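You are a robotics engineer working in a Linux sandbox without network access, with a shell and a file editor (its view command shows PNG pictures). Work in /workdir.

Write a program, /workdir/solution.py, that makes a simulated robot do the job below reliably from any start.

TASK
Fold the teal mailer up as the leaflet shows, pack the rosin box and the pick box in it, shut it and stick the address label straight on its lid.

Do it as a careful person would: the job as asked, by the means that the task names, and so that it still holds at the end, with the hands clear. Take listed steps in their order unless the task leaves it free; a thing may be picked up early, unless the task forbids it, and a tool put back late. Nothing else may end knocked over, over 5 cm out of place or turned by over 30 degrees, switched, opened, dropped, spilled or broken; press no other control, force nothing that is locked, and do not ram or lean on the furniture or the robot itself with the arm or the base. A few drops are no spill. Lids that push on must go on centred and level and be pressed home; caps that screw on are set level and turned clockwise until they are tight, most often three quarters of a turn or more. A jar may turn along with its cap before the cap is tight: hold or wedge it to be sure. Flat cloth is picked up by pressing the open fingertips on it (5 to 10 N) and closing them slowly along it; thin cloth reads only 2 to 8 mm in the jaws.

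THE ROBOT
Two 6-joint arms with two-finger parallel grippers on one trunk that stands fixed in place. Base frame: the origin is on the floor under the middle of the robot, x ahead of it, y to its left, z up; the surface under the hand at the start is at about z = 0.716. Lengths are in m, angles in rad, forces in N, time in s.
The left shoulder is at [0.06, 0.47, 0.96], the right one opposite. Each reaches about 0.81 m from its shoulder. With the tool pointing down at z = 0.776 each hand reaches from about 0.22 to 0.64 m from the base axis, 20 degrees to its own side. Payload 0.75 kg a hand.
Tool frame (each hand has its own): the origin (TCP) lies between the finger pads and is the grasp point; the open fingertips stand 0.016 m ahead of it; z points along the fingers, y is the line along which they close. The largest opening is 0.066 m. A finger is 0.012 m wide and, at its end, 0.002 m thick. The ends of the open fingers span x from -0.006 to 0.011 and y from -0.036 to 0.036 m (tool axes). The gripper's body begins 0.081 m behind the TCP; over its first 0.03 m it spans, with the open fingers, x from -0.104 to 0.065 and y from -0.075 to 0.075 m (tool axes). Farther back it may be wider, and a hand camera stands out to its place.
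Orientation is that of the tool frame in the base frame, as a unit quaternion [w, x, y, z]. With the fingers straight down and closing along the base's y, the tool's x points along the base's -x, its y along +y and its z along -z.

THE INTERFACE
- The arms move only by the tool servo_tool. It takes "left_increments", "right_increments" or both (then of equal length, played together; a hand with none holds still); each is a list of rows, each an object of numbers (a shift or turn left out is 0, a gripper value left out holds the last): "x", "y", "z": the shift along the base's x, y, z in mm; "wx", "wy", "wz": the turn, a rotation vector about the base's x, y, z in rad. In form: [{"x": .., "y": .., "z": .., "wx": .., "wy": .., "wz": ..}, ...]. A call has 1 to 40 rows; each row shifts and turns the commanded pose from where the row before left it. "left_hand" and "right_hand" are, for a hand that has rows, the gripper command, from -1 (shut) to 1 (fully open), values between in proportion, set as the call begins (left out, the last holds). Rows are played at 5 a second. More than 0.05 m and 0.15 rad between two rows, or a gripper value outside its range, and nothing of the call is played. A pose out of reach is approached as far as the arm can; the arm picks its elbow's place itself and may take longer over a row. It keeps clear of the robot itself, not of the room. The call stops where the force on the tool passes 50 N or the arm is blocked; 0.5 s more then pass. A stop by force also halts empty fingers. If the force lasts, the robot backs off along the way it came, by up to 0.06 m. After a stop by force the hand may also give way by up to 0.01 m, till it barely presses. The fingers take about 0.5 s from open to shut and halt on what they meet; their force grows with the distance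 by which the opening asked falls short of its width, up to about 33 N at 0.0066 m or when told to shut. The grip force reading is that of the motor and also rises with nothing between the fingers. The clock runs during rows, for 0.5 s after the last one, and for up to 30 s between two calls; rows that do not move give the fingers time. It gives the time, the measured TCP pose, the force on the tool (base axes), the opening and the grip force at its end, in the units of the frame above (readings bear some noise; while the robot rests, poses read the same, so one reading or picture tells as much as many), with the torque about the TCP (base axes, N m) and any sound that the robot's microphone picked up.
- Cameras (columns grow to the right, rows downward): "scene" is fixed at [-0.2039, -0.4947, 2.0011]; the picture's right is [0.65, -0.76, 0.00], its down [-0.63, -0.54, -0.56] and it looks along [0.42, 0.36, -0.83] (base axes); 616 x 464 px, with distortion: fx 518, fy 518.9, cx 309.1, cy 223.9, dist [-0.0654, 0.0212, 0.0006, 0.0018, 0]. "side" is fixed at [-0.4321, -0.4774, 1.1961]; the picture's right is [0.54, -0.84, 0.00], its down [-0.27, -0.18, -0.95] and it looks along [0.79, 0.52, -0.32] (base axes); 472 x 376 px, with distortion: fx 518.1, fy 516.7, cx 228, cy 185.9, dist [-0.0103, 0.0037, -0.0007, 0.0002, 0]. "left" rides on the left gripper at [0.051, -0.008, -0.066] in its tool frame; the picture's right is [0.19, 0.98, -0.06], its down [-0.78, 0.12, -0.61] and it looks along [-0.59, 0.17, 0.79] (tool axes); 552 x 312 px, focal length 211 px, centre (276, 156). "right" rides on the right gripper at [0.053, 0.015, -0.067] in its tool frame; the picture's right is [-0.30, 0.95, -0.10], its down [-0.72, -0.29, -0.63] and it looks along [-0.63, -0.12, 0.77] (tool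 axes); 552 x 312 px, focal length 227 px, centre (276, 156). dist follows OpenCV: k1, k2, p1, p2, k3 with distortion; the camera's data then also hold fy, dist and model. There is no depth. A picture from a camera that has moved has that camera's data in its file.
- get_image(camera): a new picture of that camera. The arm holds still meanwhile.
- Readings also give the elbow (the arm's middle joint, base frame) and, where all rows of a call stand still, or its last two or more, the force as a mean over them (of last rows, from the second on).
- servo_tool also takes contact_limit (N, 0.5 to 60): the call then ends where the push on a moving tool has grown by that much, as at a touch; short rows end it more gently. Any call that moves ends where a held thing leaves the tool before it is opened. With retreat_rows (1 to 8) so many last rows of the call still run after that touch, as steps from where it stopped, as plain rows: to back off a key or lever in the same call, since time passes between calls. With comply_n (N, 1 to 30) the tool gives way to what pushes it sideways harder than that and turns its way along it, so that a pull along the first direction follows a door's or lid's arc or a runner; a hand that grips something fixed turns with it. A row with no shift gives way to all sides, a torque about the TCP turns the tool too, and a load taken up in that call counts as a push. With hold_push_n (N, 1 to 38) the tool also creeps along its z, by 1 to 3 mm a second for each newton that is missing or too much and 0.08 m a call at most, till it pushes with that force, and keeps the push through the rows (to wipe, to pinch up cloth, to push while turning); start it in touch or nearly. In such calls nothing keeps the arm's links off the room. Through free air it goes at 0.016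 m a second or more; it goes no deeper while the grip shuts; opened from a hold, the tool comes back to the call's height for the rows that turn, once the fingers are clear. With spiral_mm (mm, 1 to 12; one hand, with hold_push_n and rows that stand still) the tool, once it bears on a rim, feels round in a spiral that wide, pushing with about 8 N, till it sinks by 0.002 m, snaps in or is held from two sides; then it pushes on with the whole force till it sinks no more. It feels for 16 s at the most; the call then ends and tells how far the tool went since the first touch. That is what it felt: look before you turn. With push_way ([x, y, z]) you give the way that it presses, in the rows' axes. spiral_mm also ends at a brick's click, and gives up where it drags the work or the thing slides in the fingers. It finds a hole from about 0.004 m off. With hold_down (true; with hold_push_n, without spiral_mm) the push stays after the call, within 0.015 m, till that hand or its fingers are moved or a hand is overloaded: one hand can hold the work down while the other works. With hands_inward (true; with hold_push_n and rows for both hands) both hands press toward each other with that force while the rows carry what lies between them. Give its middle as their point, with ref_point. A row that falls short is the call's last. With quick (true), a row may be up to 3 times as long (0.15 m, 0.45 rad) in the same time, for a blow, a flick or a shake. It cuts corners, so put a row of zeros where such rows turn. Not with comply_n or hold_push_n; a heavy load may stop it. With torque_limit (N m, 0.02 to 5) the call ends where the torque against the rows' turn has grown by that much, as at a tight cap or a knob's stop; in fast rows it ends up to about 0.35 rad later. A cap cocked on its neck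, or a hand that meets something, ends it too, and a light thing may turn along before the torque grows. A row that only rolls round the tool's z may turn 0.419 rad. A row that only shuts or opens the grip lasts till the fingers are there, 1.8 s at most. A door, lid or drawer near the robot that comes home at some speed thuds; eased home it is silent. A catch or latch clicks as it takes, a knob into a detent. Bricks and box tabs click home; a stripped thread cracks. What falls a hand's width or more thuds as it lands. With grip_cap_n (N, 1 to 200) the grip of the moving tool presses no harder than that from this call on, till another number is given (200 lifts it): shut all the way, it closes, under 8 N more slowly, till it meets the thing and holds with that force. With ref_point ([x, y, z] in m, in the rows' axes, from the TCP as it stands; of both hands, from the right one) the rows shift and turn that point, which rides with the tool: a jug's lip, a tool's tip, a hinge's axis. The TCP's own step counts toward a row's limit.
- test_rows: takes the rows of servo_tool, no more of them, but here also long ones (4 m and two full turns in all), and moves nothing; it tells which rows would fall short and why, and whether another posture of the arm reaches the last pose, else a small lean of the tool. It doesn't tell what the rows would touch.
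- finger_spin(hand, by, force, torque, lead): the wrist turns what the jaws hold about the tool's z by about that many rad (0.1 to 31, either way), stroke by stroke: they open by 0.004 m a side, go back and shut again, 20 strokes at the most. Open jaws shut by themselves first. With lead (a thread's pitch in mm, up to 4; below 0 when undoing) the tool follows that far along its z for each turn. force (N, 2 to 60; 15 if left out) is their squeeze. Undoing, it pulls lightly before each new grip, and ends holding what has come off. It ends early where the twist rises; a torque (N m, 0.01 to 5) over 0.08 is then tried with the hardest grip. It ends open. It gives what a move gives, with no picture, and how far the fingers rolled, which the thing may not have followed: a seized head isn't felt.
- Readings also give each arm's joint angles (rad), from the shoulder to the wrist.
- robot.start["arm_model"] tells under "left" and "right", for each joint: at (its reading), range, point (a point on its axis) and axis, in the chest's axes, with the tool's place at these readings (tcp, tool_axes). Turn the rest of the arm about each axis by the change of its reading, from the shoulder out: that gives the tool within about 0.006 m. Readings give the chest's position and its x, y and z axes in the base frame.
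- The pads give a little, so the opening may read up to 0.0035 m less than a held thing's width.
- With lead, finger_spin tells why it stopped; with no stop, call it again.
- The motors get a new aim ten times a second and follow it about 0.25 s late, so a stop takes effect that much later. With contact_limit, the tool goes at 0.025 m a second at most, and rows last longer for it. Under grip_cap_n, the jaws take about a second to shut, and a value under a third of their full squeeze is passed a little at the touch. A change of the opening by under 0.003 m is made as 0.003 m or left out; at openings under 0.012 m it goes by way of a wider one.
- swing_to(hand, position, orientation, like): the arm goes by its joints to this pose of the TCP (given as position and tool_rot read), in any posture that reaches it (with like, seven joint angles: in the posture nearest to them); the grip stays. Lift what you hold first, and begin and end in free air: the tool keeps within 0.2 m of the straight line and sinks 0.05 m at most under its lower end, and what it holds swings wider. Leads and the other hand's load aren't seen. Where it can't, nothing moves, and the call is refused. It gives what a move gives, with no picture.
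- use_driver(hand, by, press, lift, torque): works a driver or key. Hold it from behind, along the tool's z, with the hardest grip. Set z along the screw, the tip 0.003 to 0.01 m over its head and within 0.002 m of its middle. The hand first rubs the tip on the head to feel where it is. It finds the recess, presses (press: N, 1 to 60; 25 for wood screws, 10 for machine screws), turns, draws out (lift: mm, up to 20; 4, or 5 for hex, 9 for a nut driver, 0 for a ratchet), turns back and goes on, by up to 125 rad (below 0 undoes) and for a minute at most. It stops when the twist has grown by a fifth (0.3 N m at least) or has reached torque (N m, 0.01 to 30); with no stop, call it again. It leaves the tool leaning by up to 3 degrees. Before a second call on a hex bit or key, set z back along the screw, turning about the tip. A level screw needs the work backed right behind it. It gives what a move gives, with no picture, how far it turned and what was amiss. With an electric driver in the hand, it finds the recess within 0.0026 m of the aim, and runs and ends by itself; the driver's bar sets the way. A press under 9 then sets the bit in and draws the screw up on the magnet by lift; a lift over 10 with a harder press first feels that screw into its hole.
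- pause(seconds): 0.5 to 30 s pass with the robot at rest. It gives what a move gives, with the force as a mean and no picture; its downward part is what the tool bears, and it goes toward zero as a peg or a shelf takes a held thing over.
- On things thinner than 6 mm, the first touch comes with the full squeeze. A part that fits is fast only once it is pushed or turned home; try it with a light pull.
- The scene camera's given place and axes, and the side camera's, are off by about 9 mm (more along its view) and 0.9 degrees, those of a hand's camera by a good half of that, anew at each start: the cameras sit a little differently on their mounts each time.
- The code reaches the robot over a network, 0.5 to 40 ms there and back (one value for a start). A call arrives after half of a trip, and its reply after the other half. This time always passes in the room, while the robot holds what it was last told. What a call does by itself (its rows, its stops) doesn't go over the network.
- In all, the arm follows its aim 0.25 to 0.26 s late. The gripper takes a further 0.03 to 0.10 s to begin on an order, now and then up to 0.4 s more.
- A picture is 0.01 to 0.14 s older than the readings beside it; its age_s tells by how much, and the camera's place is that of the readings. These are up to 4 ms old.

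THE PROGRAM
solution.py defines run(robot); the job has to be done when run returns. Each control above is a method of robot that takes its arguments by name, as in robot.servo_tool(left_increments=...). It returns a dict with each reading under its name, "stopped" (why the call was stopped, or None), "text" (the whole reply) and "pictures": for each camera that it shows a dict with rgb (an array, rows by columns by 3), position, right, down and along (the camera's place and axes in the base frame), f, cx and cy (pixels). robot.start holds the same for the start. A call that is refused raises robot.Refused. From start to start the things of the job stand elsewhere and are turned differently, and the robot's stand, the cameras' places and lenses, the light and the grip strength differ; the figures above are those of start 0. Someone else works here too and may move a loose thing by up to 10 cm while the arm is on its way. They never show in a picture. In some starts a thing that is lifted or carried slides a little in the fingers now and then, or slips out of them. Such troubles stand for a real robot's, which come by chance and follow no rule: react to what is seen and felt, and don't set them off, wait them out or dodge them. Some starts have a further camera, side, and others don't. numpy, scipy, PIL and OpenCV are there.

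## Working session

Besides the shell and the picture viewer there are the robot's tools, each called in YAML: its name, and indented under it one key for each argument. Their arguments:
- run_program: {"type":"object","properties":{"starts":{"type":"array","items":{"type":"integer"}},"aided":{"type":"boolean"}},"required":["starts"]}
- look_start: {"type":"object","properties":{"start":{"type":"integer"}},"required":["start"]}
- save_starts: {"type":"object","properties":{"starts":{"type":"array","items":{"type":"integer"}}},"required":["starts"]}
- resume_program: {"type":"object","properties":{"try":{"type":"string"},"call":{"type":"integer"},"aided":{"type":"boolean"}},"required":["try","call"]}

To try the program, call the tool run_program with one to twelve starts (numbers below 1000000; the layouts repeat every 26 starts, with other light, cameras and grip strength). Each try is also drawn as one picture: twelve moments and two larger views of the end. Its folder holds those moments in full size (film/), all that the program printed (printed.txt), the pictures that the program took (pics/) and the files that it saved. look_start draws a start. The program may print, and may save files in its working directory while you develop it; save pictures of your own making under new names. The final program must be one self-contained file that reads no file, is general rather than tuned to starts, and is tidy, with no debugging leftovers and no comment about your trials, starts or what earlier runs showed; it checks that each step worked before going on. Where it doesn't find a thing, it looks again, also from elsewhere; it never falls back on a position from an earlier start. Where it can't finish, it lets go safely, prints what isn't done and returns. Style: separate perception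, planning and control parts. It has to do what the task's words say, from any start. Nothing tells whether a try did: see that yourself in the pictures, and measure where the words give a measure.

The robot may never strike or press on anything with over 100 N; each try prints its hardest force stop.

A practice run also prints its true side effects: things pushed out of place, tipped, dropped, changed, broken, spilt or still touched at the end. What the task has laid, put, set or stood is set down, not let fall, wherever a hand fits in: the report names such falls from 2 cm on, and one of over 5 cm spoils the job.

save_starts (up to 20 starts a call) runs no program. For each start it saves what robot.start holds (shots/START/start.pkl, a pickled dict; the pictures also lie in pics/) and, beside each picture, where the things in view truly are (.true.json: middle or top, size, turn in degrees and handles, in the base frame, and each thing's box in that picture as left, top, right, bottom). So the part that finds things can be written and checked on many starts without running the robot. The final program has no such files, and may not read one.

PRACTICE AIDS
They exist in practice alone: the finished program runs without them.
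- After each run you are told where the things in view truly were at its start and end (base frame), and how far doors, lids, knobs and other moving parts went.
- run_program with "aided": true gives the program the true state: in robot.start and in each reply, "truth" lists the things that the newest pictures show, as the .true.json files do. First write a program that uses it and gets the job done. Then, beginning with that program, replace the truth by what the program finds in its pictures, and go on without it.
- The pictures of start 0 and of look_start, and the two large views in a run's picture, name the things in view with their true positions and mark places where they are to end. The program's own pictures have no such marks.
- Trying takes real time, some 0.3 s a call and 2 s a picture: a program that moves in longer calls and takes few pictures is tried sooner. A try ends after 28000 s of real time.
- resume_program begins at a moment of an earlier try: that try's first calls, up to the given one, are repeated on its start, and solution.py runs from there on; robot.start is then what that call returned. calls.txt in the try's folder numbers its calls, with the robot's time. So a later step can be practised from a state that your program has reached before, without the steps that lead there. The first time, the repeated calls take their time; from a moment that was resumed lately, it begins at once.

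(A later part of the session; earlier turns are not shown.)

```bash
cd /workdir && cat src/e_planning.py src/f_job.py
```

```text
# ======================================================================================
# Planning
# ======================================================================================

SIDE = {"left": -1, "right": 1}
OTHER = {"left": "right", "right": "left"}


class Place:
    """A fingertip pose in the mailer's frame, written for the right hand (mm, degrees).

    The left hand takes the mirror image. Upright, the fingers close along y, with the camera
    outward; twist turns the camera toward the front; then the hand leans outward by out and
    toward the front by fore. The point lies aside of the fingers' middle along their closing
    line: +33 is the far finger's tip when fully open. There the hand presses down, inward and
    toward the front with so many newtons.
    """

    def __init__(self, x, y, z, out=0.0, fore=0.0, twist=0.0, aside=0.0, press=0.0, inward=0.0, forward=0.0):
        self.values = dict(x=x, y=y, z=z, out=out, fore=fore, twist=twist, aside=aside,
                           press=press, inward=inward, forward=forward)

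    def but(self, **changes):
        return Place(**{**self.values, **changes})

    def moved(self, **changes):
        return self.but(**{key: self.values[key] + change for key, change in changes.items()})

    def pose(self, hand):
        x, y, z, out, fore, twist, aside, *_ = self.values.values()
        turn = rotation(EX * fore * DEG) @ rotation(EY * out * DEG) @ rotation(-EZ * twist * DEG)
        mirror = np.array([SIDE[hand], 1, 1])
        camera, fingers = mirror * turn[:, 0], -mirror * turn[:, 2]
        return Pose(mirror * ([x, y, z] - aside * turn[:, 1]) * MM, np.c_[camera, cross(fingers, camera), fingers])

    def wrench(self, hand):
        """Force, and torque about the middle of the fingertips."""
        force = -np.array([SIDE[hand] * self.values["inward"], self.values["forward"], self.values["press"]])
        return np.array([force, cross(self.but(aside=0).pose(hand).p - self.pose(hand).p, force)])


def polar(radius, degrees):
    return radius * np.array([np.cos(degrees * DEG), np.sin(degrees * DEG)])


# ======================================================================================
# The job
# ======================================================================================

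PARKED = Place(230, -40, 150, out=10, fore=10, twist=45)
HOLD = Place(146, 0, 3, out=44)


class Job:
    def __init__(self, robot):
        self.world = World(robot.start)
        self.arms = Arms(robot, self.world)

    # ---- moving about the mailer -------------------------------------------------------

    def poses(self, hand, places):
        return [self.world.mailer * place.pose(hand) for place in places]

    def together(self, places, openings=None, **options):
        """Take each hand through its places."""
        turn = self.world.mailer.R
        self.arms.move({hand: self.poses(hand, path) for hand, path in places.items()},
                       push={hand: [(place.wrench(hand) @ turn.T).ravel() for place in path] for hand, path in places.items()},
                       grip={hand: width * MM for hand, width in (openings or {}).items() if width is not None}, **options)

    def go(self, hand, *places, opening=None, **options):
        self.together({hand: places}, {hand: opening}, **options)

    def fly(self, hand, first, *places, opening=None):
        poses = self.poses(hand, (first, *places))
        self.arms.move({hand: self.arms.swing(hand, poses[0]) + poses[1:]}, speed=0.2, free=True,
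                       grip=None if opening is None else {hand: opening * MM})

    def settle(self, hand, *places, within=1.5, opening=None):
        self.arms.reach({hand: self.poses(hand, places)}, within * MM,
                        grip=None if opening is None else {hand: opening * MM})

    def hold(self, hand, place=HOLD, force=20, opening=60):
        self.fly(hand, place.moved(x=10, z=100), place.moved(z=60), place.moved(z=10), opening=opening)
        self.go(hand, place, place.but(press=force), speed=0.04)

    def unhold(self, hand, place=HOLD):
        self.go(hand, place, place.moved(z=5), place.moved(z=60), place.moved(x=10, z=100))
        self.fly(hand, PARKED)

    def survey(self, hand, **expected):
        pass

    def drag(self, goal):
        grip = Place(80, 10, 1.5, out=12, fore=5, twist=90)
        self.arms.move({hand: self.poses(hand, [grip.moved(x=30, z=80), grip.moved(z=10)]) for hand in HANDS},
                       grip=dict.fromkeys(HANDS, 0), free=True, speed=0.2)
        start = self.world.mailer
        stations = [start] + [start.nudged(start.twist_to(goal) * share) for share in (0, 0.02, 0.25, 0.5, 0.75, 1)]
        paths = {hand: [station * grip.pose(hand) for station in stations] for hand in HANDS}
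        self.arms.move(paths, speed=0.06, push={hand: [np.zeros(6)] + [np.r_[3 * unit(b.p - a.p) - 7 * EZ, 0, 0, 0] for a, b in zip(path, path[1:])]
                                                for hand, path in paths.items()})
        self.world.assume_mailer(goal, 6 * MM, 0.04)
        self.arms.move({hand: self.poses(hand, [grip, grip.moved(z=15), Place(160, 0, 130, out=20, twist=45)]) for hand in HANDS},
                       grip=dict.fromkeys(HANDS, 0))
        self.arms.move({hand: self.poses(hand, [Place(160, 0, 130, out=20, twist=45)]) for hand in HANDS},
                       grip=dict.fromkeys(HANDS, 0.066))

    # ---- folding -----------------------------------------------------------------------

    def point(self, hand, place):
        """Where the point of the hand that the place speaks of is now (mailer's frame, mm, as for the right hand)."""
        on_hand = place.pose(hand).inverse()(place.but(aside=0).pose(hand).p)
        return (self.world.mailer.inverse() * self.world.tip(hand))(on_hand) * [SIDE[hand], 1, 1] / MM

    def pinch_up(self, hand, pivot, lean, way):
        """Raise a flat flap a little: one finger presses at the pivot, the other bites the flap's edge."""
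        def leaning(angle, opening=66, press=0):
            return pivot.but(**{lean: way * angle}, press=press, aside=np.sign(pivot.values["aside"]) * opening / 2)

        self.fly(hand, pivot.moved(z=100), pivot.moved(z=30), opening=66)
        self.survey(hand)
        self.settle(hand, pivot.moved(z=5))
        self.go(hand, pivot, pivot.but(press=16), speed=0.03)
        card = self.point(hand, pivot)[2]
        self.go(hand, leaning(-4.2, press=16))
        table = self.point(hand, leaning(0, -66))[2]
        self.go(hand, leaning(np.clip((table - card) / 66 / DEG, -3.6, -1.5), press=16))
        opening = self.arms.grip(hand, 0, grip_cap_n=9) / MM
        if not 54 < opening < 65:
            raise Trouble("the finger missed the flap's edge")
        pivot = pivot.moved(**{"y" if lean == "fore" else "x": -3 * way if lean == "fore" else -3})
        self.go(hand, *[leaning(angle, opening, 20) for angle in (0, 4, 10, 16, 22)])
        self.go(hand, leaning(22, press=8), leaning(22), leaning(22).moved(z=5), leaning(22).moved(z=60),
                opening=66, grip_cap_n=200)

    def raise_back_wall(self, hand):
        holder, held = OTHER[hand], Place(40, -15, 3, out=44)
        self.pinch_up(hand, Place(106, 51.3, 1.5, aside=-33), "fore", 1)
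        hook = Place(107, 119, 0, out=5, fore=-6, aside=27)
        self.fly(hand, hook.moved(z=40), opening=54)
        self.hold(holder, held)
        self.survey(hand)
        self.settle(hand, hook.moved(z=15), hook.moved(z=2))
        path = [hook.but(z=-1.5, press=6), hook.but(y=106, z=-1.5, press=4)]
        for angle in np.linspace(15, 88, 7):
            fore = max(-6, angle - 68)
            reach, height = polar(61, angle) - polar(np.interp(angle, (45, 75), (2, 7)), 85 + fore)
            path.append(hook.but(x=105, y=47 + reach, z=height, fore=fore, out=np.interp(angle, (15, 60), (5, 22))))
        self.go(hand, *path)
        self.arms.robot.pause(seconds=6)
        self.go(hand, *[place.moved(y=5, z=4) for place in path[:4:-1]], path[5].moved(x=8, y=5, z=35),
                path[5].moved(x=70, y=-25, z=75))
        self.unhold(holder, held)

    def fold_back_wall(self, hand):
        def pushing(angle):
            reach, height = polar(np.interp(angle, (45, 110), (90, 63)), angle) - polar(4, angle + 90)
            return Place(np.interp(angle, (45, 110), (66, 71)), 54 + reach, height, out=np.interp(angle, (130, 160), (66, 58)))

        holder = OTHER[hand]
        self.hold(holder)
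        behind = pushing(45).but(y=180, z=32, out=64)
        self.fly(hand, behind.moved(x=120, y=-60, z=70), opening=0)
        self.survey(hand)
        self.go(hand, behind.moved(x=85, z=10), behind, free=True)
        self.go(hand, behind.but(y=155, z=58), *map(pushing, np.linspace(45, 163, 14)), pushing(163).but(press=4))
        self.arms.robot.pause(seconds=20)
        self.go(hand, *map(pushing, np.linspace(150, 75, 7)), pushing(75).moved(y=35), pushing(75).moved(x=110, y=35, z=20))
        self.fly(hand, PARKED)
        self.unhold(holder)

    def fold_front_wall(self, hand):
        holder = OTHER[hand]
        self.pinch_up(hand, Place(99, -51.3, 1.5, aside=33), "fore", -1)
        hook = Place(-5, -120, 60, out=8, fore=5, aside=-33)
        self.fly(hand, hook, opening=66)
        self.hold(holder)
        self.survey(hand)
        path = [hook.but(y=-121, z=-1.5, out=5, press=6), hook.but(y=-109, z=-1.5, out=5, press=4)]
        for angle in np.linspace(25, 165, 15):
            reach, height = polar(61, angle) - polar(13, max(angle, 60)) - polar(1.5, angle + 90)
            path.append(hook.but(y=-52 - reach, z=height, fore=np.interp(angle, (30, 150), (5, 30)),
                                 aside=-33 if angle < 70 else -22))
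        self.settle(hand, path[0].moved(z=20), path[0].moved(z=3))
        self.go(hand, *path[:7], speed=0.1)
        self.go(hand, *path[7:], path[-1].but(press=4), speed=0.1, opening=44)
        self.arms.robot.pause(seconds=20)
        self.go(hand, *path[:8:-1], path[8].but(y=-70, z=55), path[8].but(y=-75, z=75), path[8].but(x=100, y=-80, z=100), speed=0.15)
        self.unhold(holder)

    def fold_ears(self, hand):
        holder = OTHER[hand]
        self.survey(hand)
        self.hold(holder)
        for end in (1, -1):
            track = ((36, -26, 10, 46), (40, 0, 11, 47), (35, 22, 18, 52), (26, 36, 25, 55), (12, 41, 31, 58),
                     (-3, 38, 35, 60), (-16, 31, 36, 61), (-23, 19, 37, 62))
            path = [Place(90 + x, end * (54 - y), z, out=out, aside=-24 * end) for x, y, z, out in track]
            start = path[0].but(x=100, y=106 * end, z=16, out=50, aside=0)
            self.fly(hand, start.moved(x=55, z=100), start.moved(x=30, z=50), start, opening=0)
            self.go(hand, start.but(x=115, y=96 * end), path[0].but(aside=0), path[1].but(aside=0))
            self.go(hand, *path[2:], opening=48)
            pinch = path[-1].but(y=end * 50, aside=0)
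            self.go(hand, pinch, pinch, pinch, opening=9)
            self.arms.robot.pause(seconds=2)
            self.go(hand, *path[:2:-1], path[3].moved(x=22, z=15), path[3].moved(x=30, z=85), opening=48)
        self.fly(hand, PARKED)
        self.unhold(holder)

    def roll_side(self, hand, held):
        other = OTHER[hand]
        self.pinch_up(hand, Place(159, 0, 1.5, twist=-90, aside=33), "out", -1)
        hook = Place(227, -8, 3, out=4, fore=4, twist=-90, aside=-33)
        self.go(hand, hook.moved(z=45), opening=66, free=True)
        self.hold(other, held)
        self.survey(hand)
        self.go(hand, hook, free=True)
        curl = ((216, 3), (211, 22), (200, 45), (180, 73), (150, 92), (115, 104), (85, 104))
        self.go(hand, *[hook.but(x=x, z=z, fore=np.interp(x, (120, 200), (16, 4))) for x, z in curl])
        self.go(hand, hook.but(x=140, z=125, fore=16), hook.but(x=250, y=-20, z=130))
        top = Place(62, 15, 74, out=72)
        self.fly(hand, top.but(x=225, z=130), top.but(x=195, z=60), opening=14)
        self.go(hand, top.but(x=165, z=60), top.but(x=135, z=80), top.but(x=100, z=98), top.but(x=70, z=97), top.but(z=85, press=2),
                top.but(press=10), speed=0.08)
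        self.go(hand, top.but(z=68, press=20))
        self.arms.robot.pause(seconds=8)
        self.go(hand, top, top.moved(z=20), top.moved(x=80, z=50), top.moved(x=150, y=-30, z=70))

    def lock_side(self, hand):
        def pushing(angle):
            reach, height = polar(np.interp(angle, (50, 80), (62, 54)), angle) + polar(2.5, angle - 90)
            return Place(93.2 + reach, -3, height, out=17, fore=8, twist=-90, aside=-25)

        def squeezing(lean, opening, depth):
            place = pushing(90).but(out=lean, aside=-opening / 2)
            x, z = np.array([96, 64.5]) - polar(depth, 90 - lean) - polar(0.089 * depth * (lean < 0), -lean)
            return place.but(x=max(x, 97) if lean > 0 else x, z=z)

        self.fly(hand, pushing(30).moved(x=80, z=100), pushing(30).moved(x=35, z=30), opening=50)
        self.go(hand, *map(pushing, (45, 55, 65, 76, 88)), squeezing(8, 50, 12), squeezing(-10, 50, 20))
        for lean, opening, depth in ((-24, 42, 32), (-24, 33, 34), (-22, 26, 35), (-19, 0, 36)):
            self.go(hand, squeezing(lean, max(opening, 21), depth), opening=opening)
```

```bash
cd /workdir && cat src/a_geometry.py src/b_models.py src/d_control.py
```

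```text
"""Fold a roll-end mailer, pack two small boxes in it, shut it and label it.

Parts: geometry and models, perception, control, planning, and the job itself.
Lengths are in metres and angles in radians unless a name says otherwise.
"""
import re

import cv2
import numpy as np
from scipy.ndimage import gaussian_filter1d, map_coordinates

MM = 1e-3
DEG = np.pi / 180
HANDS = ("left", "right")
EX, EY, EZ = np.eye(3)


# ======================================================================================
# Geometry
# ======================================================================================

def unit(v):
    v = np.asarray(v, float)
    return v / (np.linalg.norm(v, axis=-1, keepdims=True) + 1e-12)


def cross(a, b):
    a, b = np.asarray(a, float), np.asarray(b, float)
    return a[..., [1, 2, 0]] * b[..., [2, 0, 1]] - a[..., [2, 0, 1]] * b[..., [1, 2, 0]]


def rotation(vector):
    return cv2.Rodrigues(np.asarray(vector, float))[0]


def rotation_vector(matrix):
    skew = 0.5 * np.array([matrix[2, 1] - matrix[1, 2], matrix[0, 2] - matrix[2, 0],
                           matrix[1, 0] - matrix[0, 1]])
    if np.trace(matrix) > 3 - 1e-6:
        return skew
    return cv2.Rodrigues(np.ascontiguousarray(matrix))[0].ravel()


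def wrap(angle, period=2 * np.pi):
    return (angle + period / 2) % period - period / 2


class Pose:
    """A rigid transform: position p and rotation matrix R."""

    def __init__(self, p=(0, 0, 0), R=None):
        self.p = np.array(p, float)
        self.R = np.eye(3) if R is None else R

    def __mul__(self, other):
        return Pose(self.p + self.R @ other.p, self.R @ other.R)

    def __call__(self, points):
        return np.asarray(points) @ self.R.T + self.p

    def inverse(self):
        return Pose(-self.R.T @ self.p, self.R.T)

    def shifted(self, shift):
        return Pose(self.p + shift, self.R)

    def nudged(self, twist):
        return Pose(self.p + twist[:3], rotation(twist[3:]) @ self.R)

    def twist_to(self, other):
        return np.r_[other.p - self.p, rotation_vector(other.R @ self.R.T)]

    @property
    def yaw(self):
        return np.arctan2(self.R[1, 0], self.R[0, 0])

    @staticmethod
    def about(point, axis, angle):
        R = rotation(np.asarray(axis, float) * angle)
        return Pose(point - R @ point, R)


# ======================================================================================
# Models: the arm, the fingers and the mailer's die cut
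# ======================================================================================

TIP = Pose([2.8 * MM, 0, 16 * MM])      # middle of the fingertips in the tool frame
FULL_OPENING = 66 * MM


def read_tool(reading, hand):
    w, *v = reading[hand + "_tool_rot"]
    return Pose(reading[hand + "_position"], rotation(2 * np.arctan2(np.linalg.norm(v), w) * unit(v)))


class Kinematics:
    """One arm's nominal kinematics, from the model that the robot gives."""

    def __init__(self, start, hand):
        model = start["arm_model"][hand]
        chest = Pose(start["chest position"], np.array(start["chest axes"]).T)
        self.hand = hand
        self.used = [i for i, axis in enumerate(model["axis"]) if any(axis)]
        self.rest = np.array(model["at"])[self.used]
        self.limits = np.array(model["range"])[self.used]
        self.points = chest(np.array(model["point"])[self.used])
        self.axes = unit(np.array(model["axis"])[self.used] @ chest.R.T)
        u, _, vt = np.linalg.svd(np.array(model["tool_axes"]).T)
        self.tool = chest * Pose(model["tcp"], u @ vt)

    def chain(self, q):
        """The tool's pose, and a point on and the direction of each joint's axis."""
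        R, shift = np.eye(3), np.zeros(3)
        points, axes = np.empty((6, 3)), np.empty((6, 3))
        for i in range(6):
            points[i], axes[i] = R @ self.points[i] + shift, R @ self.axes[i]
            R = R @ rotation(self.axes[i] * (q[i] - self.rest[i]))
            shift = points[i] - R @ self.points[i]
        return Pose(shift, R) * self.tool, points, axes

    def forward(self, q):
        return self.chain(q)[0]

    def jacobian(self, q, at=None):
        tool, points, axes = self.chain(q)
        return np.vstack([cross(axes, (tool.p if at is None else at) - points).T, axes.T])

    def inverse(self, pose, seed):
        """Joint angles near the seed that give the pose, or None."""
        q = np.array(seed, float)
        for _ in range(40):
            tool, points, axes = self.chain(q)
            error = tool.twist_to(pose)
            if np.abs(error).max() < 2e-5:
                return q
            J = np.vstack([cross(axes, tool.p - points).T, axes.T])
            step = np.linalg.solve(J.T @ J + 1e-6 * np.eye(6), J.T @ error)
            q += step * min(1, 0.4 / np.abs(step).max())
            q[2] = max(q[2], 0.23)
        return None

    def posture(self, pose, seed):
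        """Joint angles for a pose that may be far from the seed, with the wrist bent its usual way."""
        start = self.forward(seed)
        q = self.inverse(start.nudged(start.twist_to(pose) / 2), seed)
        q = self.inverse(pose, seed if q is None else q)
        if q is None:
            return None
        return wrap(q if q[4] > 0 else q * [1, 1, 1, 1, -1, 1] + [0, 0, 0, np.pi, 0, np.pi])

    def slack(self, q):
        """How far the joints are from the nearest limit."""
        return min(np.min(q - self.limits[:, 0]), np.min(self.limits[:, 1] - q))

    def read(self, reading):
        """Joint angles, sharpened by the more finely given tool position."""
        q = np.array(reading[self.hand + "_joint angles"])[self.used]
        J = self.jacobian(q)[:3]
        error = reading[self.hand + "_position"] - self.forward(q).p
        return q + J.T @ np.linalg.solve(J @ J.T + 0.01 * np.eye(3), error)

    def gravity(self, q):
        """Rough torque of the arm's own weight on each joint."""
        tool, points, axes = self.chain(q)
        forearm = points[4] - points[2]
        lumps = ((0.80, points[1] + 0.7 * (points[2] - points[1]), 2),
                 (0.32, points[2] + 0.35 * forearm, 3), (0.41, points[2] + 0.83 * forearm, 4),
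                 (0.12, tool([0, 0, -0.155]), 5), (0.60, tool([-0.02, 0, -0.095]), 6))
        torque = np.zeros(6)
        for mass, at, joints in lumps:
            lever = at - points[:joints]
            torque[:joints] += 9.81 * mass * (lever[:, 0] * axes[:joints, 1] - lever[:, 1] * axes[:joints, 0])
        return torque


def finger_outline(opening):
    """Points, tangents and outward directions of the fingers' edges, in the tool frame."""
    rows = []
    for side in (1, -1):
        y = opening / 2 - 0.18 * MM
        for back in np.arange(3, 36, 2) * MM:
            z = 16 * MM - back
            rows.append(([-2.17 * MM - 0.343 * back, side * (y + 0.089 * back), z],
                         [-0.343, side * 0.089, -1], [-1, 0, 0]))
            rows.append(([7.8 * MM + 0.202 * back, side * (y + 0.88 * MM + 0.429 * back), z],
                         [0.202, side * 0.429, -1], [1, side, 0.3]))
        rows += [([x, side * y, 16 * MM], [1, 0, 0], [0, 0, 1]) for x in np.linspace(0, 5.8, 6) * MM]
    return tuple(np.array(column, float) for column in zip(*rows))


# The mailer's frame: origin in the middle of its floor, in the card's middle plane;
# x to its right, y toward the lid, z up. The die cut is given in millimetres.
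CARD = 3 * MM


class Panel:
    def __init__(self, parent, pivot, axis, outline):
        outline = np.array(outline, float)
        if cv2.contourArea(outline.astype(np.float32), oriented=True) < 0:
            outline = outline[::-1]
        self.parent = parent
        self.pivot = np.r_[pivot, 0] * MM
        self.axis = np.asarray(axis, float)
        self.outline = np.c_[outline, np.zeros(len(outline))] * MM


def die_cut():
    def both_sides(half):
        return half + [(-x, y) for x, y in half[::-1]]

    panels = {
        "floor": Panel(None, (0, 0), EX, both_sides([(93.2, -54), (93.2, 54)])),
        "front": Panel("floor", (0, -54), -EX, both_sides([(90, -116.3), (90, -54)])),
        "back": Panel("floor", (0, 54), EX, both_sides([(90, 54), (90, 117)])),
        "lid": Panel("back", (0, 117), EX, both_sides([(82, 117), (82, 221.7)])),
        "tuck": Panel("lid", (0, 221.7), EX,
                      both_sides([(77.6, 221.7), (77, 256), (74.5, 266), (68, 274), (58, 277.3)])),
    }
    ear = [(90, 57), (134, 57), (138, 61), (138, 98.5), (113.5, 113), (90, 114.5)]
    for side, sign in (("left", -1), ("right", 1)):
        for name, parent, outline in (
                ("front ear", "front", [(x, -y) for x, y in ear]),
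                ("back ear", "back", ear),
                ("outer", "floor", [(93.2, -55.3), (156.2, -55.3), (156.2, 55.3), (93.2, 55.3)]),
                ("top", side + " outer", [(156.2, -51.5), (163.2, -51.2), (163.2, 51.2), (156.2, 51.5)]),
                ("inner", side + " top", [(163.2, -51.2), (222, -48.3), (222, 48.3), (163.2, 51.2)]),
                ("wing", "lid", [(82, 119), (93, 121), (105, 128), (115, 137), (134.3, 163),
                                 (134.3, 196), (82, 213)])):
            panels[f"{side} {name}"] = Panel(parent, (sign * outline[0][0], 0), -sign * EY,
                                             [(sign * x, y) for x, y in outline])
    return panels


PANELS = die_cut()
CREASES = [name for name in PANELS if name != "floor"]


def panel_poses(floor, angles):
    """Where each panel's flat coordinates go for these crease angles."""
    poses = {"floor": floor}
    for name in CREASES:
        panel = PANELS[name]
        poses[name] = poses[panel.parent] * Pose.about(panel.pivot, panel.axis, angles.get(name, 0.0))
    return poses


# ======================================================================================
# Control
# ======================================================================================

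class Trouble(Exception):
    """A step cannot be done or did not work."""


class Servo:
    """Learns how far one soft arm rests from its command, so that commands can lead by that much.

    Its unknowns: the error of the command as booked here (6), and each joint's friction (6) and sag (6).
    """

    STIFFNESS = np.array([100, 265, 227, 78, 37, 10.0])

    def __init__(self, arm, q):
        self.arm = arm
        self.state = np.r_[np.zeros(6), 3, 19, 10, 5, 5, 6, 0, 3.7, 1.5, 16, 3, 0] * 1e-3
        self.cov = np.diag(np.square(np.r_[np.zeros(6), 2, 6, 4, 2, 2, 2, 0.1, 0.7, 1.5, 8, 8, 20] * 1e-3))
        self.way = np.zeros(6)
        self.rebook(q)

    def rebook(self, q):
        """Guess the robot's own command anew, after it has set it by itself."""
        self.command = self.arm.forward(q + self.lead(q, self.way))
        self.state[:6] = 0
        self.cov[:6] = 0
        self.cov[:, :6] = 0
        self.cov[:6, :6] = np.diag([0.012] * 3 + [0.04] * 3) ** 2

    @staticmethod
    def loaded(weight):
        """The friction of the two big joints grows with the weight that they bear."""
        return np.r_[1, 0.4 + 0.6 * abs(weight[1]) / 7, 0.6 + 0.4 * abs(weight[2]) / 3, 1, 1, 1]

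    def lead(self, q, way):
        weight = self.arm.gravity(q)
        return self.state[6:12] * self.loaded(weight) * way - self.state[12:] * weight

    def learn(self, q, settled):
        """Update from where the arm came to rest in free air; settled marks joints that kept one way."""
        aim = self.arm.inverse(self.command, q)
        if aim is None:
            return
        weight = self.arm.gravity(q)
        to_joints = np.linalg.pinv(self.arm.jacobian(aim), 1e-3)
        slopes = np.c_[-to_joints[:, :3], -to_joints[:, 3:] @ self.command.R,
                       np.diag(self.way * self.loaded(weight)), -np.diag(weight)]
        noise = np.where(settled, [0.002, 0.003, 0.004, 0.005, 0.005, 0.005], self.state[6:12] + 0.005)
        surprise = aim - q - slopes @ self.state
        self.cov += np.diag(np.square(np.r_[[0.1] * 3, [0.2] * 3, [0.15] * 6, 0, 0.03, 0.08, 0.5, 0.5, 1] * 1e-3))
        expected = slopes @ self.cov @ slopes.T
        noise = noise ** 2 * np.maximum(1, surprise ** 2 / (np.diag(expected) + noise ** 2) / 3)
        gain = self.cov @ slopes.T @ np.linalg.inv(expected + np.diag(noise))
        self.state += gain @ surprise
        self.cov -= gain @ slopes @ self.cov
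        self.command = self.command.nudged(np.r_[self.state[:3], self.command.R @ self.state[3:6]])
        self.state[:6] = 0


class Arms:
    """Moves the fingertips along paths given in the world's frame."""

    def __init__(self, robot, world):
        self.robot, self.world = robot, world
        self.reading = robot.start
        self.servos = {hand: Servo(world.arms[hand], world.joints[hand]) for hand in HANDS}
        self.push = {hand: np.zeros(6) for hand in HANDS}
        self.heard = ""

    def look(self, camera):
        view = View(camera, self.robot.get_image(camera=camera)["pictures"][camera])
        self.world.place(view)
        return view

    def _call(self, **arguments):
        self.reading = self.robot.servo_tool(**arguments)
        self.world.follow(self.reading)
        self.heard += self.reading["text"]
        return not self.reading["stopped"] and "out of reach" not in self.reading["text"]

    def joint_path(self, hand, tips, seed=None):
        """True joint angles for each fingertip pose, or None if one is out of reach."""
        arm, to_base, from_tip = self.world.arms[hand], self.world.base(hand).inverse(), TIP.inverse()
        path = [self.world.true_joints(hand) if seed is None else seed]
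        for tip in tips:
            path.append(arm.inverse(to_base * tip * from_tip, path[-1]))
            if path[-1] is None:
                return None
        return np.array(path) if arm.slack(np.array(path[1:])) > -0.02 else None

    def swing(self, hand, goal):
        """Poses along the straight line to the goal, turned as the joints would turn them."""
        arm, base, start = self.world.arms[hand], self.world.base(hand), self.world.tip(hand)
        first = self.world.true_joints(hand)
        last = arm.posture(base.inverse() * goal * TIP.inverse(), first)
        if last is None:
            raise Trouble(f"the {hand} hand cannot reach where it has to go")
        return [Pose(start.p + share * (goal.p - start.p), base.R @ arm.forward(first + share * (last - first)).R)
                for share in (0.25, 0.5, 0.75, 1)]

    def _rows(self, hand, tips, pushes):
        """Rows that lead the soft joints so that the fingertips follow the poses and give the pushes."""
        world, servo, arm = self.world, self.servos[hand], self.world.arms[hand]
        path = self.joint_path(hand, tips)
        if path is None:
            raise Trouble(f"the {hand} hand cannot reach where it has to go")
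        rows, travel = [], world.travel[hand]
        for before, true, push in zip(path, path[1:], pushes):
            to_joints = (arm.jacobian(true, (arm.forward(true) * TIP).p) / servo.STIFFNESS).T
            load, more_load = to_joints @ push, to_joints @ (push - self.push[hand])
            servo.way = np.clip(servo.way + (true - before + more_load) / 0.0015, -1, 1)
            travel = np.clip(travel + (true - before) / 0.0015, -1, 1)
            q = true - world.joint_error(hand, true, travel)
            command = arm.forward(np.clip(q + servo.lead(q, servo.way) + load, *(arm.limits + [0.01, -0.01]).T))
            step = servo.command.twist_to(command)
            step /= max(1, np.linalg.norm(step[:3]) / 0.049, np.linalg.norm(step[3:]) / 0.148)
            servo.command, self.push[hand] = servo.command.nudged(step), push
            rows.append(dict(zip(("x", "y", "z", "wx", "wy", "wz"), np.r_[step[:3] / MM, step[3:]].tolist())))
        last = np.diff(path[-6:], axis=0)
        return rows, np.all(last * servo.way > -1e-4, axis=0) & (np.abs(last.sum(axis=0)) > 0.006)

    def move(self, paths, speed=0.12, push=None, grip=None, free=False, carrying=False, **options):
        """Take each hand through its list of fingertip poses, the lists in step with each other.

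        push: the force and torque that a hand is to exert (one for the path, or one for each pose);
        grip: its opening; free: nothing is touched, so the servo may learn from the move;
        carrying: it matters if something slips from the fingers.
        """
        paths = {hand: [path] if isinstance(path, Pose) else list(path) for hand, path in paths.items()}
        count = max(map(len, paths.values()))
        corners, forces = {}, {}
        for hand, path in paths.items():
            corners[hand] = [self.world.tip(hand)] + path + path[-1:] * (count - len(path))
            wanted = np.broadcast_to((push or {}).get(hand, np.zeros(6)), (count, 6))
            forces[hand] = np.vstack([self.push[hand], wanted])
        tips, pushes = {hand: [] for hand in paths}, {hand: [] for hand in paths}
        for i in range(count):
            twists = {hand: corners[hand][i].twist_to(corners[hand][i + 1]) for hand in paths}
            steps = int(max(max(np.linalg.norm(t[:3]) / (0.2 * speed), np.linalg.norm(t[3:]) / 0.11)
                            for t in twists.values())) + 1
            shares = list(np.arange(1, steps + 1) / steps)
            if i == count - 1:
                shares[-1:] = [1 - 0.4 / steps, 1 - 0.1 / steps, 1]
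            for hand in paths:
                tips[hand] += [corners[hand][i].nudged(twists[hand] * s) for s in shares]
                pushes[hand] += [forces[hand][i] * (1 - s) + forces[hand][i + 1] * s for s in shares]
        options.update({hand + "_hand": float(np.clip(2 * width / FULL_OPENING - 1, -1, 1))
                        for hand, width in (grip or {}).items()})
        done, total = 0, len(next(iter(tips.values())))
        if any(self.joint_path(hand, tips[hand]) is None for hand in paths):
            raise Trouble("a hand cannot reach where it has to go")
        while done < total:
            plans = {hand: self._rows(hand, tips[hand][done:done + 40], pushes[hand][done:done + 40]) for hand in paths}
            if self._call(**{hand + "_increments": rows for hand, (rows, _) in plans.items()}, **options):
                done += 40
                continue
            for hand in paths:
                self.servos[hand].rebook(self.world.joints[hand])
                self.push[hand] = np.zeros(6)
            slipped = re.search(r"stopped in row (\d+).*held thing left", self.reading["text"])
            if carrying or not slipped:
                raise Trouble("a move was cut short")
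            done, free = done + int(slipped[1]), False
        if free:
            for hand, (_, settled) in plans.items():
                self.servos[hand].learn(self.world.joints[hand], settled)

    def reach(self, paths, within=1.5 * MM, **options):
        """A move through free air, corrected until the fingertips are where they should be."""
        self.move(paths, free=True, **options)
        goals = {hand: path[-1] for hand, path in paths.items()}
        for _ in range(3):
            off = {hand: [goal] for hand, goal in goals.items()
                   if np.linalg.norm(goal.p - self.world.tip(hand).p) > within}
            if off:
                self.move(off, speed=0.06, free=True)

    def grip(self, hand, width, **options):
        self._call(**{hand + "_increments": [{"x": 0.0}] * 3,
                      hand + "_hand": float(np.clip(2 * width / FULL_OPENING - 1, -1, 1))}, **options)
        return self.world.opening[hand]
```

```bash
cd /workdir && cat src/c_perception.py
```

```text
# ======================================================================================
# Perception
# ======================================================================================

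class View:
    """One picture with its lens."""

    def __init__(self, camera, data):
        self.camera = camera
        self.rgb = cv2.GaussianBlur(np.asarray(data["rgb"], np.float32), (0, 0), 0.7)
        self.focal = np.array([data["f"], data.get("fy", data["f"])], float)
        self.centre = np.array([data["cx"], data["cy"]], float)
        if "dist" in data:
            lens = np.array([[self.focal[0], 0, self.centre[0]], [0, self.focal[1], self.centre[1]], [0, 0, 1]])
            self.rgb = cv2.undistort(self.rgb, lens, np.asarray(data["dist"], float))
        u, _, vt = np.linalg.svd(np.c_[data["right"], data["down"], data["along"]])
        self.stated = Pose(data["position"], u @ vt)
        self.pose = self.stated
        self.size = np.array(self.rgb.shape[1::-1])

    def project(self, points):
        local = (points - self.pose.p) @ self.pose.R
        return self.centre + self.focal * local[..., :2] / np.maximum(local[..., 2:], 1e-3)

    def rays(self, pixels):
        flat = (np.asarray(pixels, float) - self.centre) / self.focal
        return np.concatenate([flat, np.ones_like(flat[..., :1])], axis=-1) @ self.pose.R.T

    def on_level(self, pixels, height):
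        rays = self.rays(pixels)
        return self.pose.p + rays * (height - self.pose.p[2]) / np.minimum(rays[..., 2:], -1e-3)

    def shows(self, points, margin=4):
        pixels = self.project(points)
        ahead = (points - self.pose.p) @ self.pose.R[:, 2] > 0.02
        return ahead & np.all((pixels > margin) & (pixels < self.size - 1 - margin), axis=-1)

    def across(self, points, tangents, outwards):
        """Pixels of edge points, the edges' outward normals there, and pixels per metre along these."""
        pixels = self.project(points)
        along = unit(self.project(points + 1e-4 * tangents) - pixels)
        normals = np.c_[along[:, 1], -along[:, 0]]
        normals *= np.where(np.sum((self.project(points + 1e-4 * outwards) - pixels) * normals, 1) < 0, -1, 1)[:, None]
        slopes = np.stack([np.sum((self.project(points + 1e-5 * e) - pixels) * normals, 1) / 1e-5
                           for e in (EX, EY, EZ)], axis=1)
        return pixels, normals, slopes

    @staticmethod
    def sample(image, pixels):
        return map_coordinates(image, [pixels[..., 1], pixels[..., 0]], order=1, mode="nearest")

    @property
    def brightness(self):
        return self.rgb.max(axis=2)

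    @property
    def teal_excess(self):
        return np.minimum(self.rgb[..., 1], self.rgb[..., 2]) - self.rgb[..., 0]

    @property
    def tealness(self):
        return self.teal_excess / (self.teal_excess + 2 * self.rgb[..., 0] + 30)


def find_steps(view, pixels, normals, reach, signal, inside, outside):
    """Along each normal, the offset at which the signal drops from an inside to an outside pixel."""
    offsets = np.arange(-np.ceil(reach.max()) - 3, np.ceil(reach.max()) + 3.1, 0.5)
    lines = pixels[:, None] + offsets[None, :, None] * normals[:, None]
    drop = -gaussian_filter1d(view.sample(signal, lines), 1.5, axis=1, order=1)
    fits = np.roll(view.sample(inside.astype(np.float32), lines) > 0.5, 6, axis=1)
    fits &= np.roll(view.sample(outside.astype(np.float32), lines) > 0.5, -6, axis=1)
    fits &= (np.abs(offsets) <= reach[:, None]) & np.all((lines > 2) & (lines < view.size - 3), axis=2)
    fits &= (drop >= np.roll(drop, 1, axis=1)) & (drop >= np.roll(drop, -1, axis=1)) & (drop > 0.5)
    best = (drop * fits * np.exp(-(offsets / reach[:, None]) ** 2)).argmax(axis=1).clip(1, len(offsets) - 2)
    rows = np.arange(len(pixels))
    before, peak, after = drop[rows, best - 1], drop[rows, best], drop[rows, best + 1]
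    refined = offsets[best] + 0.25 * np.clip((before - after) / (before - 2 * peak + after - 1e-9), -2, 2)
    return refined, fits[rows, best]


def cut_edges(spacing=4 * MM):
    """Samples of the blank's cut edges: panel index, point, tangent and outward direction."""
    rows = []
    for index, panel in enumerate(PANELS.values()):
        for a, b in zip(panel.outline, np.roll(panel.outline, -1, axis=0)):
            length, tangent = np.linalg.norm(b - a), unit(b - a)
            outward = cross(tangent, EZ)
            for along in np.arange(2.5 * MM, length - 2 * MM, spacing):
                beyond = (a + along * tangent + 1 * MM * outward)[:2] / MM
                if all(cv2.pointPolygonTest((other.outline[:, :2] / MM).astype(np.float32), tuple(beyond), False) < 0
                       for other in PANELS.values()):
                    rows.append((index, a + along * tangent, tangent, outward))
    return tuple(np.array(column) for column in zip(*rows))


CUT_EDGES = cut_edges()


def card_hits(poses, origin, targets):
    """For rays from origin through the targets: how far (target = 1) each meets card, else infinity."""
    nearest = np.full(len(targets), np.inf)
    for name, panel in PANELS.items():
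        to_flat = poses[name].inverse()
        start = to_flat(origin)
        rays = to_flat(targets) - start
        reach = -start[2] / np.where(np.abs(rays[:, 2]) < 1e-9, 1e-9, rays[:, 2])
        hits = start[:2] + reach[:, None] * rays[:, :2]
        corners = panel.outline[:, :2]
        sides = np.roll(corners, -1, axis=0) - corners
        relative = hits[:, None] - corners
        inside = np.all(sides[:, 0] * relative[..., 1] - sides[:, 1] * relative[..., 0] >= 0, axis=1)
        nearest = np.where(inside & (reach > 0), np.minimum(nearest, reach), nearest)
    return nearest


class World:
    """A Kalman filter over the arms' and cameras' errors and the mailer's pose and creases.

    Its frame is near the base frame, with the table level.
    """

    DRIFT = np.array([2, 2, 3, 4, 4, 4]) * 1e-3

    def __init__(self, start):
        self.arms = {hand: Kinematics(start, hand) for hand in HANDS}
        self.joints = {hand: self.arms[hand].read(start) for hand in HANDS}
        self.travel = {hand: np.zeros(6) for hand in HANDS}
        self.opening = {hand: start[hand + "_width"] for hand in HANDS}
        self.mounts = {hand: self.arms[hand].forward(self.joints[hand]).inverse()
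                       * View(hand, start["pictures"][hand]).stated for hand in HANDS}
        spreads = {"mailer": [0.1, 0.1, 8 * MM, 1e-4, 1e-4, 1.0], "creases": [1e-3] * len(CREASES)}
        for camera in ("scene", "side"):
            spreads[camera] = [7 * MM] * 3 + [0.01] * 3
        for hand in HANDS:
            spreads[hand, "offset"] = [0.015, 0.02, 0.02, 0.03, 0.03, 0.03]
            spreads[hand, "drift"] = self.DRIFT
            spreads[hand, "backlash"] = [0.002] * 6
            spreads[hand, "flex"] = [1e-6, 1e-3, 3e-3, 0.015, 0.015, 0.03]
            spreads[hand, "base"] = [4 * MM] * 3 + [0.008] * 3
            spreads[hand, "mount"] = [4.5 * MM] * 3 + [0.006] * 3
        ends = np.cumsum([len(spread) for spread in spreads.values()])
        self.at = {key: np.arange(end - len(spreads[key]), end) for key, end in zip(spreads, ends)}
        self.at.update({name: self.at["creases"][[i]] for i, name in enumerate(CREASES)})
        self.state = np.zeros(ends[-1])
        self.cov = np.diag(np.concatenate(list(spreads.values())) ** 2)
        self.state[self.at["mailer"][2]] = 0.72
        for hand in HANDS:
            self.state[self.at[hand, "backlash"]] = 0.0015

    def __getitem__(self, key):
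        return self.state[self.at[key]]

    # ---- what the state says -----------------------------------------------------------

    @property
    def mailer(self):
        x = self["mailer"]
        return Pose(x[:3], rotation([x[3], x[4], 0]) @ rotation(EZ * x[5]))

    @property
    def table(self):
        return self["mailer"][2] - CARD / 2

    @property
    def creases(self):
        return dict(zip(CREASES, self["creases"]))

    def base(self, hand):
        error = self[hand, "base"]
        return Pose.about(self.arms[hand].points[0], error[3:], 1).shifted(error[:3])

    def joint_error(self, hand, q, travel):
        """True less read joint angles; travel is -1..1 by the way that each joint last went."""
        return (self[hand, "offset"] + self[hand, "drift"] - self[hand, "backlash"] * travel
                + self[hand, "flex"] * self.arms[hand].gravity(q))

    def true_joints(self, hand):
        return self.joints[hand] + self.joint_error(hand, self.joints[hand], self.travel[hand])

    def tool(self, hand):
        return self.base(hand) * self.arms[hand].forward(self.true_joints(hand))

    def tip(self, hand):
        return self.tool(hand) * TIP

    def mount(self, hand):
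        return self.mounts[hand].nudged(self[hand, "mount"])

    def place(self, view):
        """Give the view its best pose; returns how that pose moves with the state."""
        camera = view.camera
        motion = np.zeros((6, len(self.state)))
        if camera not in HANDS:
            view.pose = view.stated.nudged(self[camera])
            motion[:, self.at[camera]] = np.eye(6)
            return motion
        arm, tool = self.arms[camera], self.tool(camera)
        view.pose = tool * self.mount(camera)
        J = arm.jacobian(self.true_joints(camera), view.pose.p)
        by_base = np.eye(6)
        by_base[:3, 3:] = cross(np.eye(3), view.pose.p - arm.points[0]).T
        for part, block in (("offset", J), ("drift", J), ("backlash", -J * self.travel[camera]),
                            ("flex", J * arm.gravity(self.joints[camera])), ("base", by_base),
                            ("mount", np.kron(np.eye(2), tool.R))):
            motion[:, self.at[camera, part]] = block
        return motion

    # ---- what changes it ---------------------------------------------------------------

    def follow(self, reading):
        """Take in the readings after a move."""
        for hand in HANDS:
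            q = self.arms[hand].read(reading)
            moved = q - self.joints[hand]
            self.joints[hand] = q
            self.opening[hand] = reading[hand + "_width"]
            self.travel[hand] = np.clip(self.travel[hand] + moved / 0.005, -1, 1)
            kept = np.exp(-np.linalg.norm(moved) / 1.0)
            index = self.at[hand, "drift"]
            self.state[index] *= kept
            self.cov[index] *= kept
            self.cov[:, index] *= kept
            self.cov[index, index] += (1 - kept ** 2) * self.DRIFT ** 2

    def assume(self, index, values, spreads):
        self.state[index] = values
        self.cov[index] = 0
        self.cov[:, index] = 0
        self.cov[index, index] = np.square(spreads)

    def assume_mailer(self, pose, shift, turn):
        self.assume(self.at["mailer"][[0, 1, 5]], [pose.p[0], pose.p[1], pose.yaw], [shift, shift, turn])

    def loosen_mailer(self, shift, turn):
        index = self.at["mailer"][[0, 1, 5]]
        self.cov[index, index] += np.square([shift, shift, turn])

    def assume_creases(self, degrees, spread_degrees):
        for name, angle in degrees.items():
            self.assume(self.at[name], angle * DEG, spread_degrees * DEG)

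    def _fit(self, measure, rounds=(1, 0.7, 0.5, 0.3, 0.15, 0.07, 0, 0)):
        """Iterated robust update. measure(reach_of) gives residuals in pixels, their slopes by the
        state and the number of edge points looked for. Returns how many fit, and their share."""
        prior, information = self.state.copy(), np.linalg.inv(self.cov)
        for share in rounds:
            def reach_of(slopes):
                spread = np.sqrt(np.sum((slopes @ self.cov) * slopes, axis=1))
                return np.maximum(share * np.minimum(2.5 * spread, 45), 3.0)

            residuals, slopes, sought = measure(reach_of)
            if len(residuals) < 10:
                self.state = prior
                return 0, 0.0
            scale, step = reach_of(slopes) / 4, np.zeros_like(prior)
            for widen in (4, 2, 1, 1):
                weights = 1 / (1 + ((residuals - slopes @ step) / (widen * scale)) ** 2) / (1 + scale) ** 2
                total = information + (slopes.T * weights) @ slopes
                step = np.linalg.solve(total, (slopes.T * weights) @ residuals + information @ (prior - self.state))
            self.state = self.state + step
        self.cov = np.linalg.inv(total)
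        self.cov = (self.cov + self.cov.T) / 2
        good = int(np.sum(np.abs(residuals - slopes @ step) < 1.2))
        return good, good / sought

    def _update(self, measure, least_share):
        before = self.state.copy(), self.cov.copy()
        good, share = self._fit(measure)
        if share < least_share:
            self.state, self.cov = before
        return good, share

    def see_fingers(self, view):
        """Fit a hand camera's seat to the outline of that hand's open fingers."""
        hand = view.camera
        points, tangents, outwards = finger_outline(self.opening[hand])
        brightness = view.brightness

        def measure(reach_of):
            view.pose = self.mount(hand)
            pixels, normals, by_point = view.across(points, tangents, outwards)
            slopes = np.zeros((len(points), len(self.state)))
            slopes[:, self.at[hand, "mount"]] = -np.c_[by_point, cross(points - view.pose.p, by_point)]
            offsets, found = find_steps(view, pixels, normals, reach_of(slopes), -brightness,
                                        brightness < 75, brightness > 80)
            return offsets[found], slopes[found], len(points)

        return self._update(measure, 0.6)

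    def see_mailer(self, view, least_share=0.4):
        """Fit everything to the mailer's outline against what lies behind it."""
        owners, flat_points, flat_tangents, flat_outwards = CUT_EDGES
        signal, tealness = view.teal_excess, view.tealness
        inside, outside = tealness > 0.1, (tealness < 0) & (view.brightness > 70)

        def measure(reach_of):
            camera_motion = self.place(view)
            poses = panel_poses(self.mailer, self.creases)
            turns = np.array([poses[name].R for name in PANELS])[owners]
            points = np.einsum("nij,nj->ni", turns, flat_points) + np.array([poses[name].p for name in PANELS])[owners]
            tangents, outwards = (np.einsum("nij,nj->ni", turns, v) for v in (flat_tangents, flat_outwards))
            sight = unit(view.pose.p - points)
            facing = np.sum(sight * turns[:, :, 2], axis=1)
            points = points + turns[:, :, 2] * (np.sign(facing) * CARD / 2)[:, None]
            pixels, normals, by_point = view.across(points, tangents, outwards)
            clear = np.isinf(card_hits(poses, view.pose.p, view.pose.p + view.rays(pixels + 5 * normals)))
            keep = view.shows(points) & clear & (np.abs(facing) > 0.15)
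            keep &= view.sample(view.brightness, pixels) > 50
            if not keep.any():
                return [], [], 1
            points, by_point = points[keep], by_point[keep]
            slopes = -np.c_[by_point, cross(points - view.pose.p, by_point)] @ camera_motion
            slopes[:, self.at["mailer"]] = np.c_[by_point, cross(points - self.mailer.p, by_point)]
            for index, name in enumerate(PANELS):
                mine = owners[keep] == index
                while name != "floor" and mine.any():
                    panel = PANELS[name]
                    swing = cross(poses[name].R @ panel.axis, points[mine] - poses[name](panel.pivot))
                    slopes[mine, self.at[name][0]] = np.sum(swing * by_point[mine], axis=1)
                    name = panel.parent
            offsets, found = find_steps(view, pixels[keep], normals[keep], reach_of(slopes), signal, inside, outside)
            view.matches = pixels[keep], normals[keep], offsets, found, owners[keep]
            return offsets[found], slopes[found], len(points)

        result = self._update(measure, least_share)
        self.place(view)
        return result


def locate_blank(world, views, cell=4 * MM):
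    """Rough pose of the flat blank: its shape matched to the teal seen on the table. Also a score."""
    xs, ys = np.arange(-0.1, 0.9, cell), np.arange(-0.64, 0.64, cell)
    grid = np.stack([*np.meshgrid(xs, ys), np.full((len(ys), len(xs)), world.table + CARD)], axis=-1)
    evidence = np.zeros(grid.shape[:2], np.float32)
    for view in views:
        world.place(view)
        votes = (view.tealness > 0.12).astype(np.float32) - ((view.tealness < -0.03) & (view.brightness > 80))
        evidence += view.sample(votes, view.project(grid)) * view.shows(grid)
    half = int(0.29 / cell)
    best = (-np.inf, None)
    for yaw in np.arange(-180, 180, 3) * DEG:
        shape = np.zeros((2 * half + 1,) * 2, np.float32)
        for panel in PANELS.values():
            corners = (panel.outline @ rotation(EZ * yaw).T)[:, :2] / cell + half
            cv2.fillConvexPoly(shape, np.round(corners * 16).astype(np.int32), 1.0, shift=4)
        _, score, _, (column, row) = cv2.minMaxLoc(cv2.matchTemplate(evidence, shape, cv2.TM_CCORR))
        if score / shape.sum() > best[0]:
            best = score / shape.sum(), Pose([xs[column + half], ys[row + half], 0], rotation(EZ * yaw))
    return best
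```

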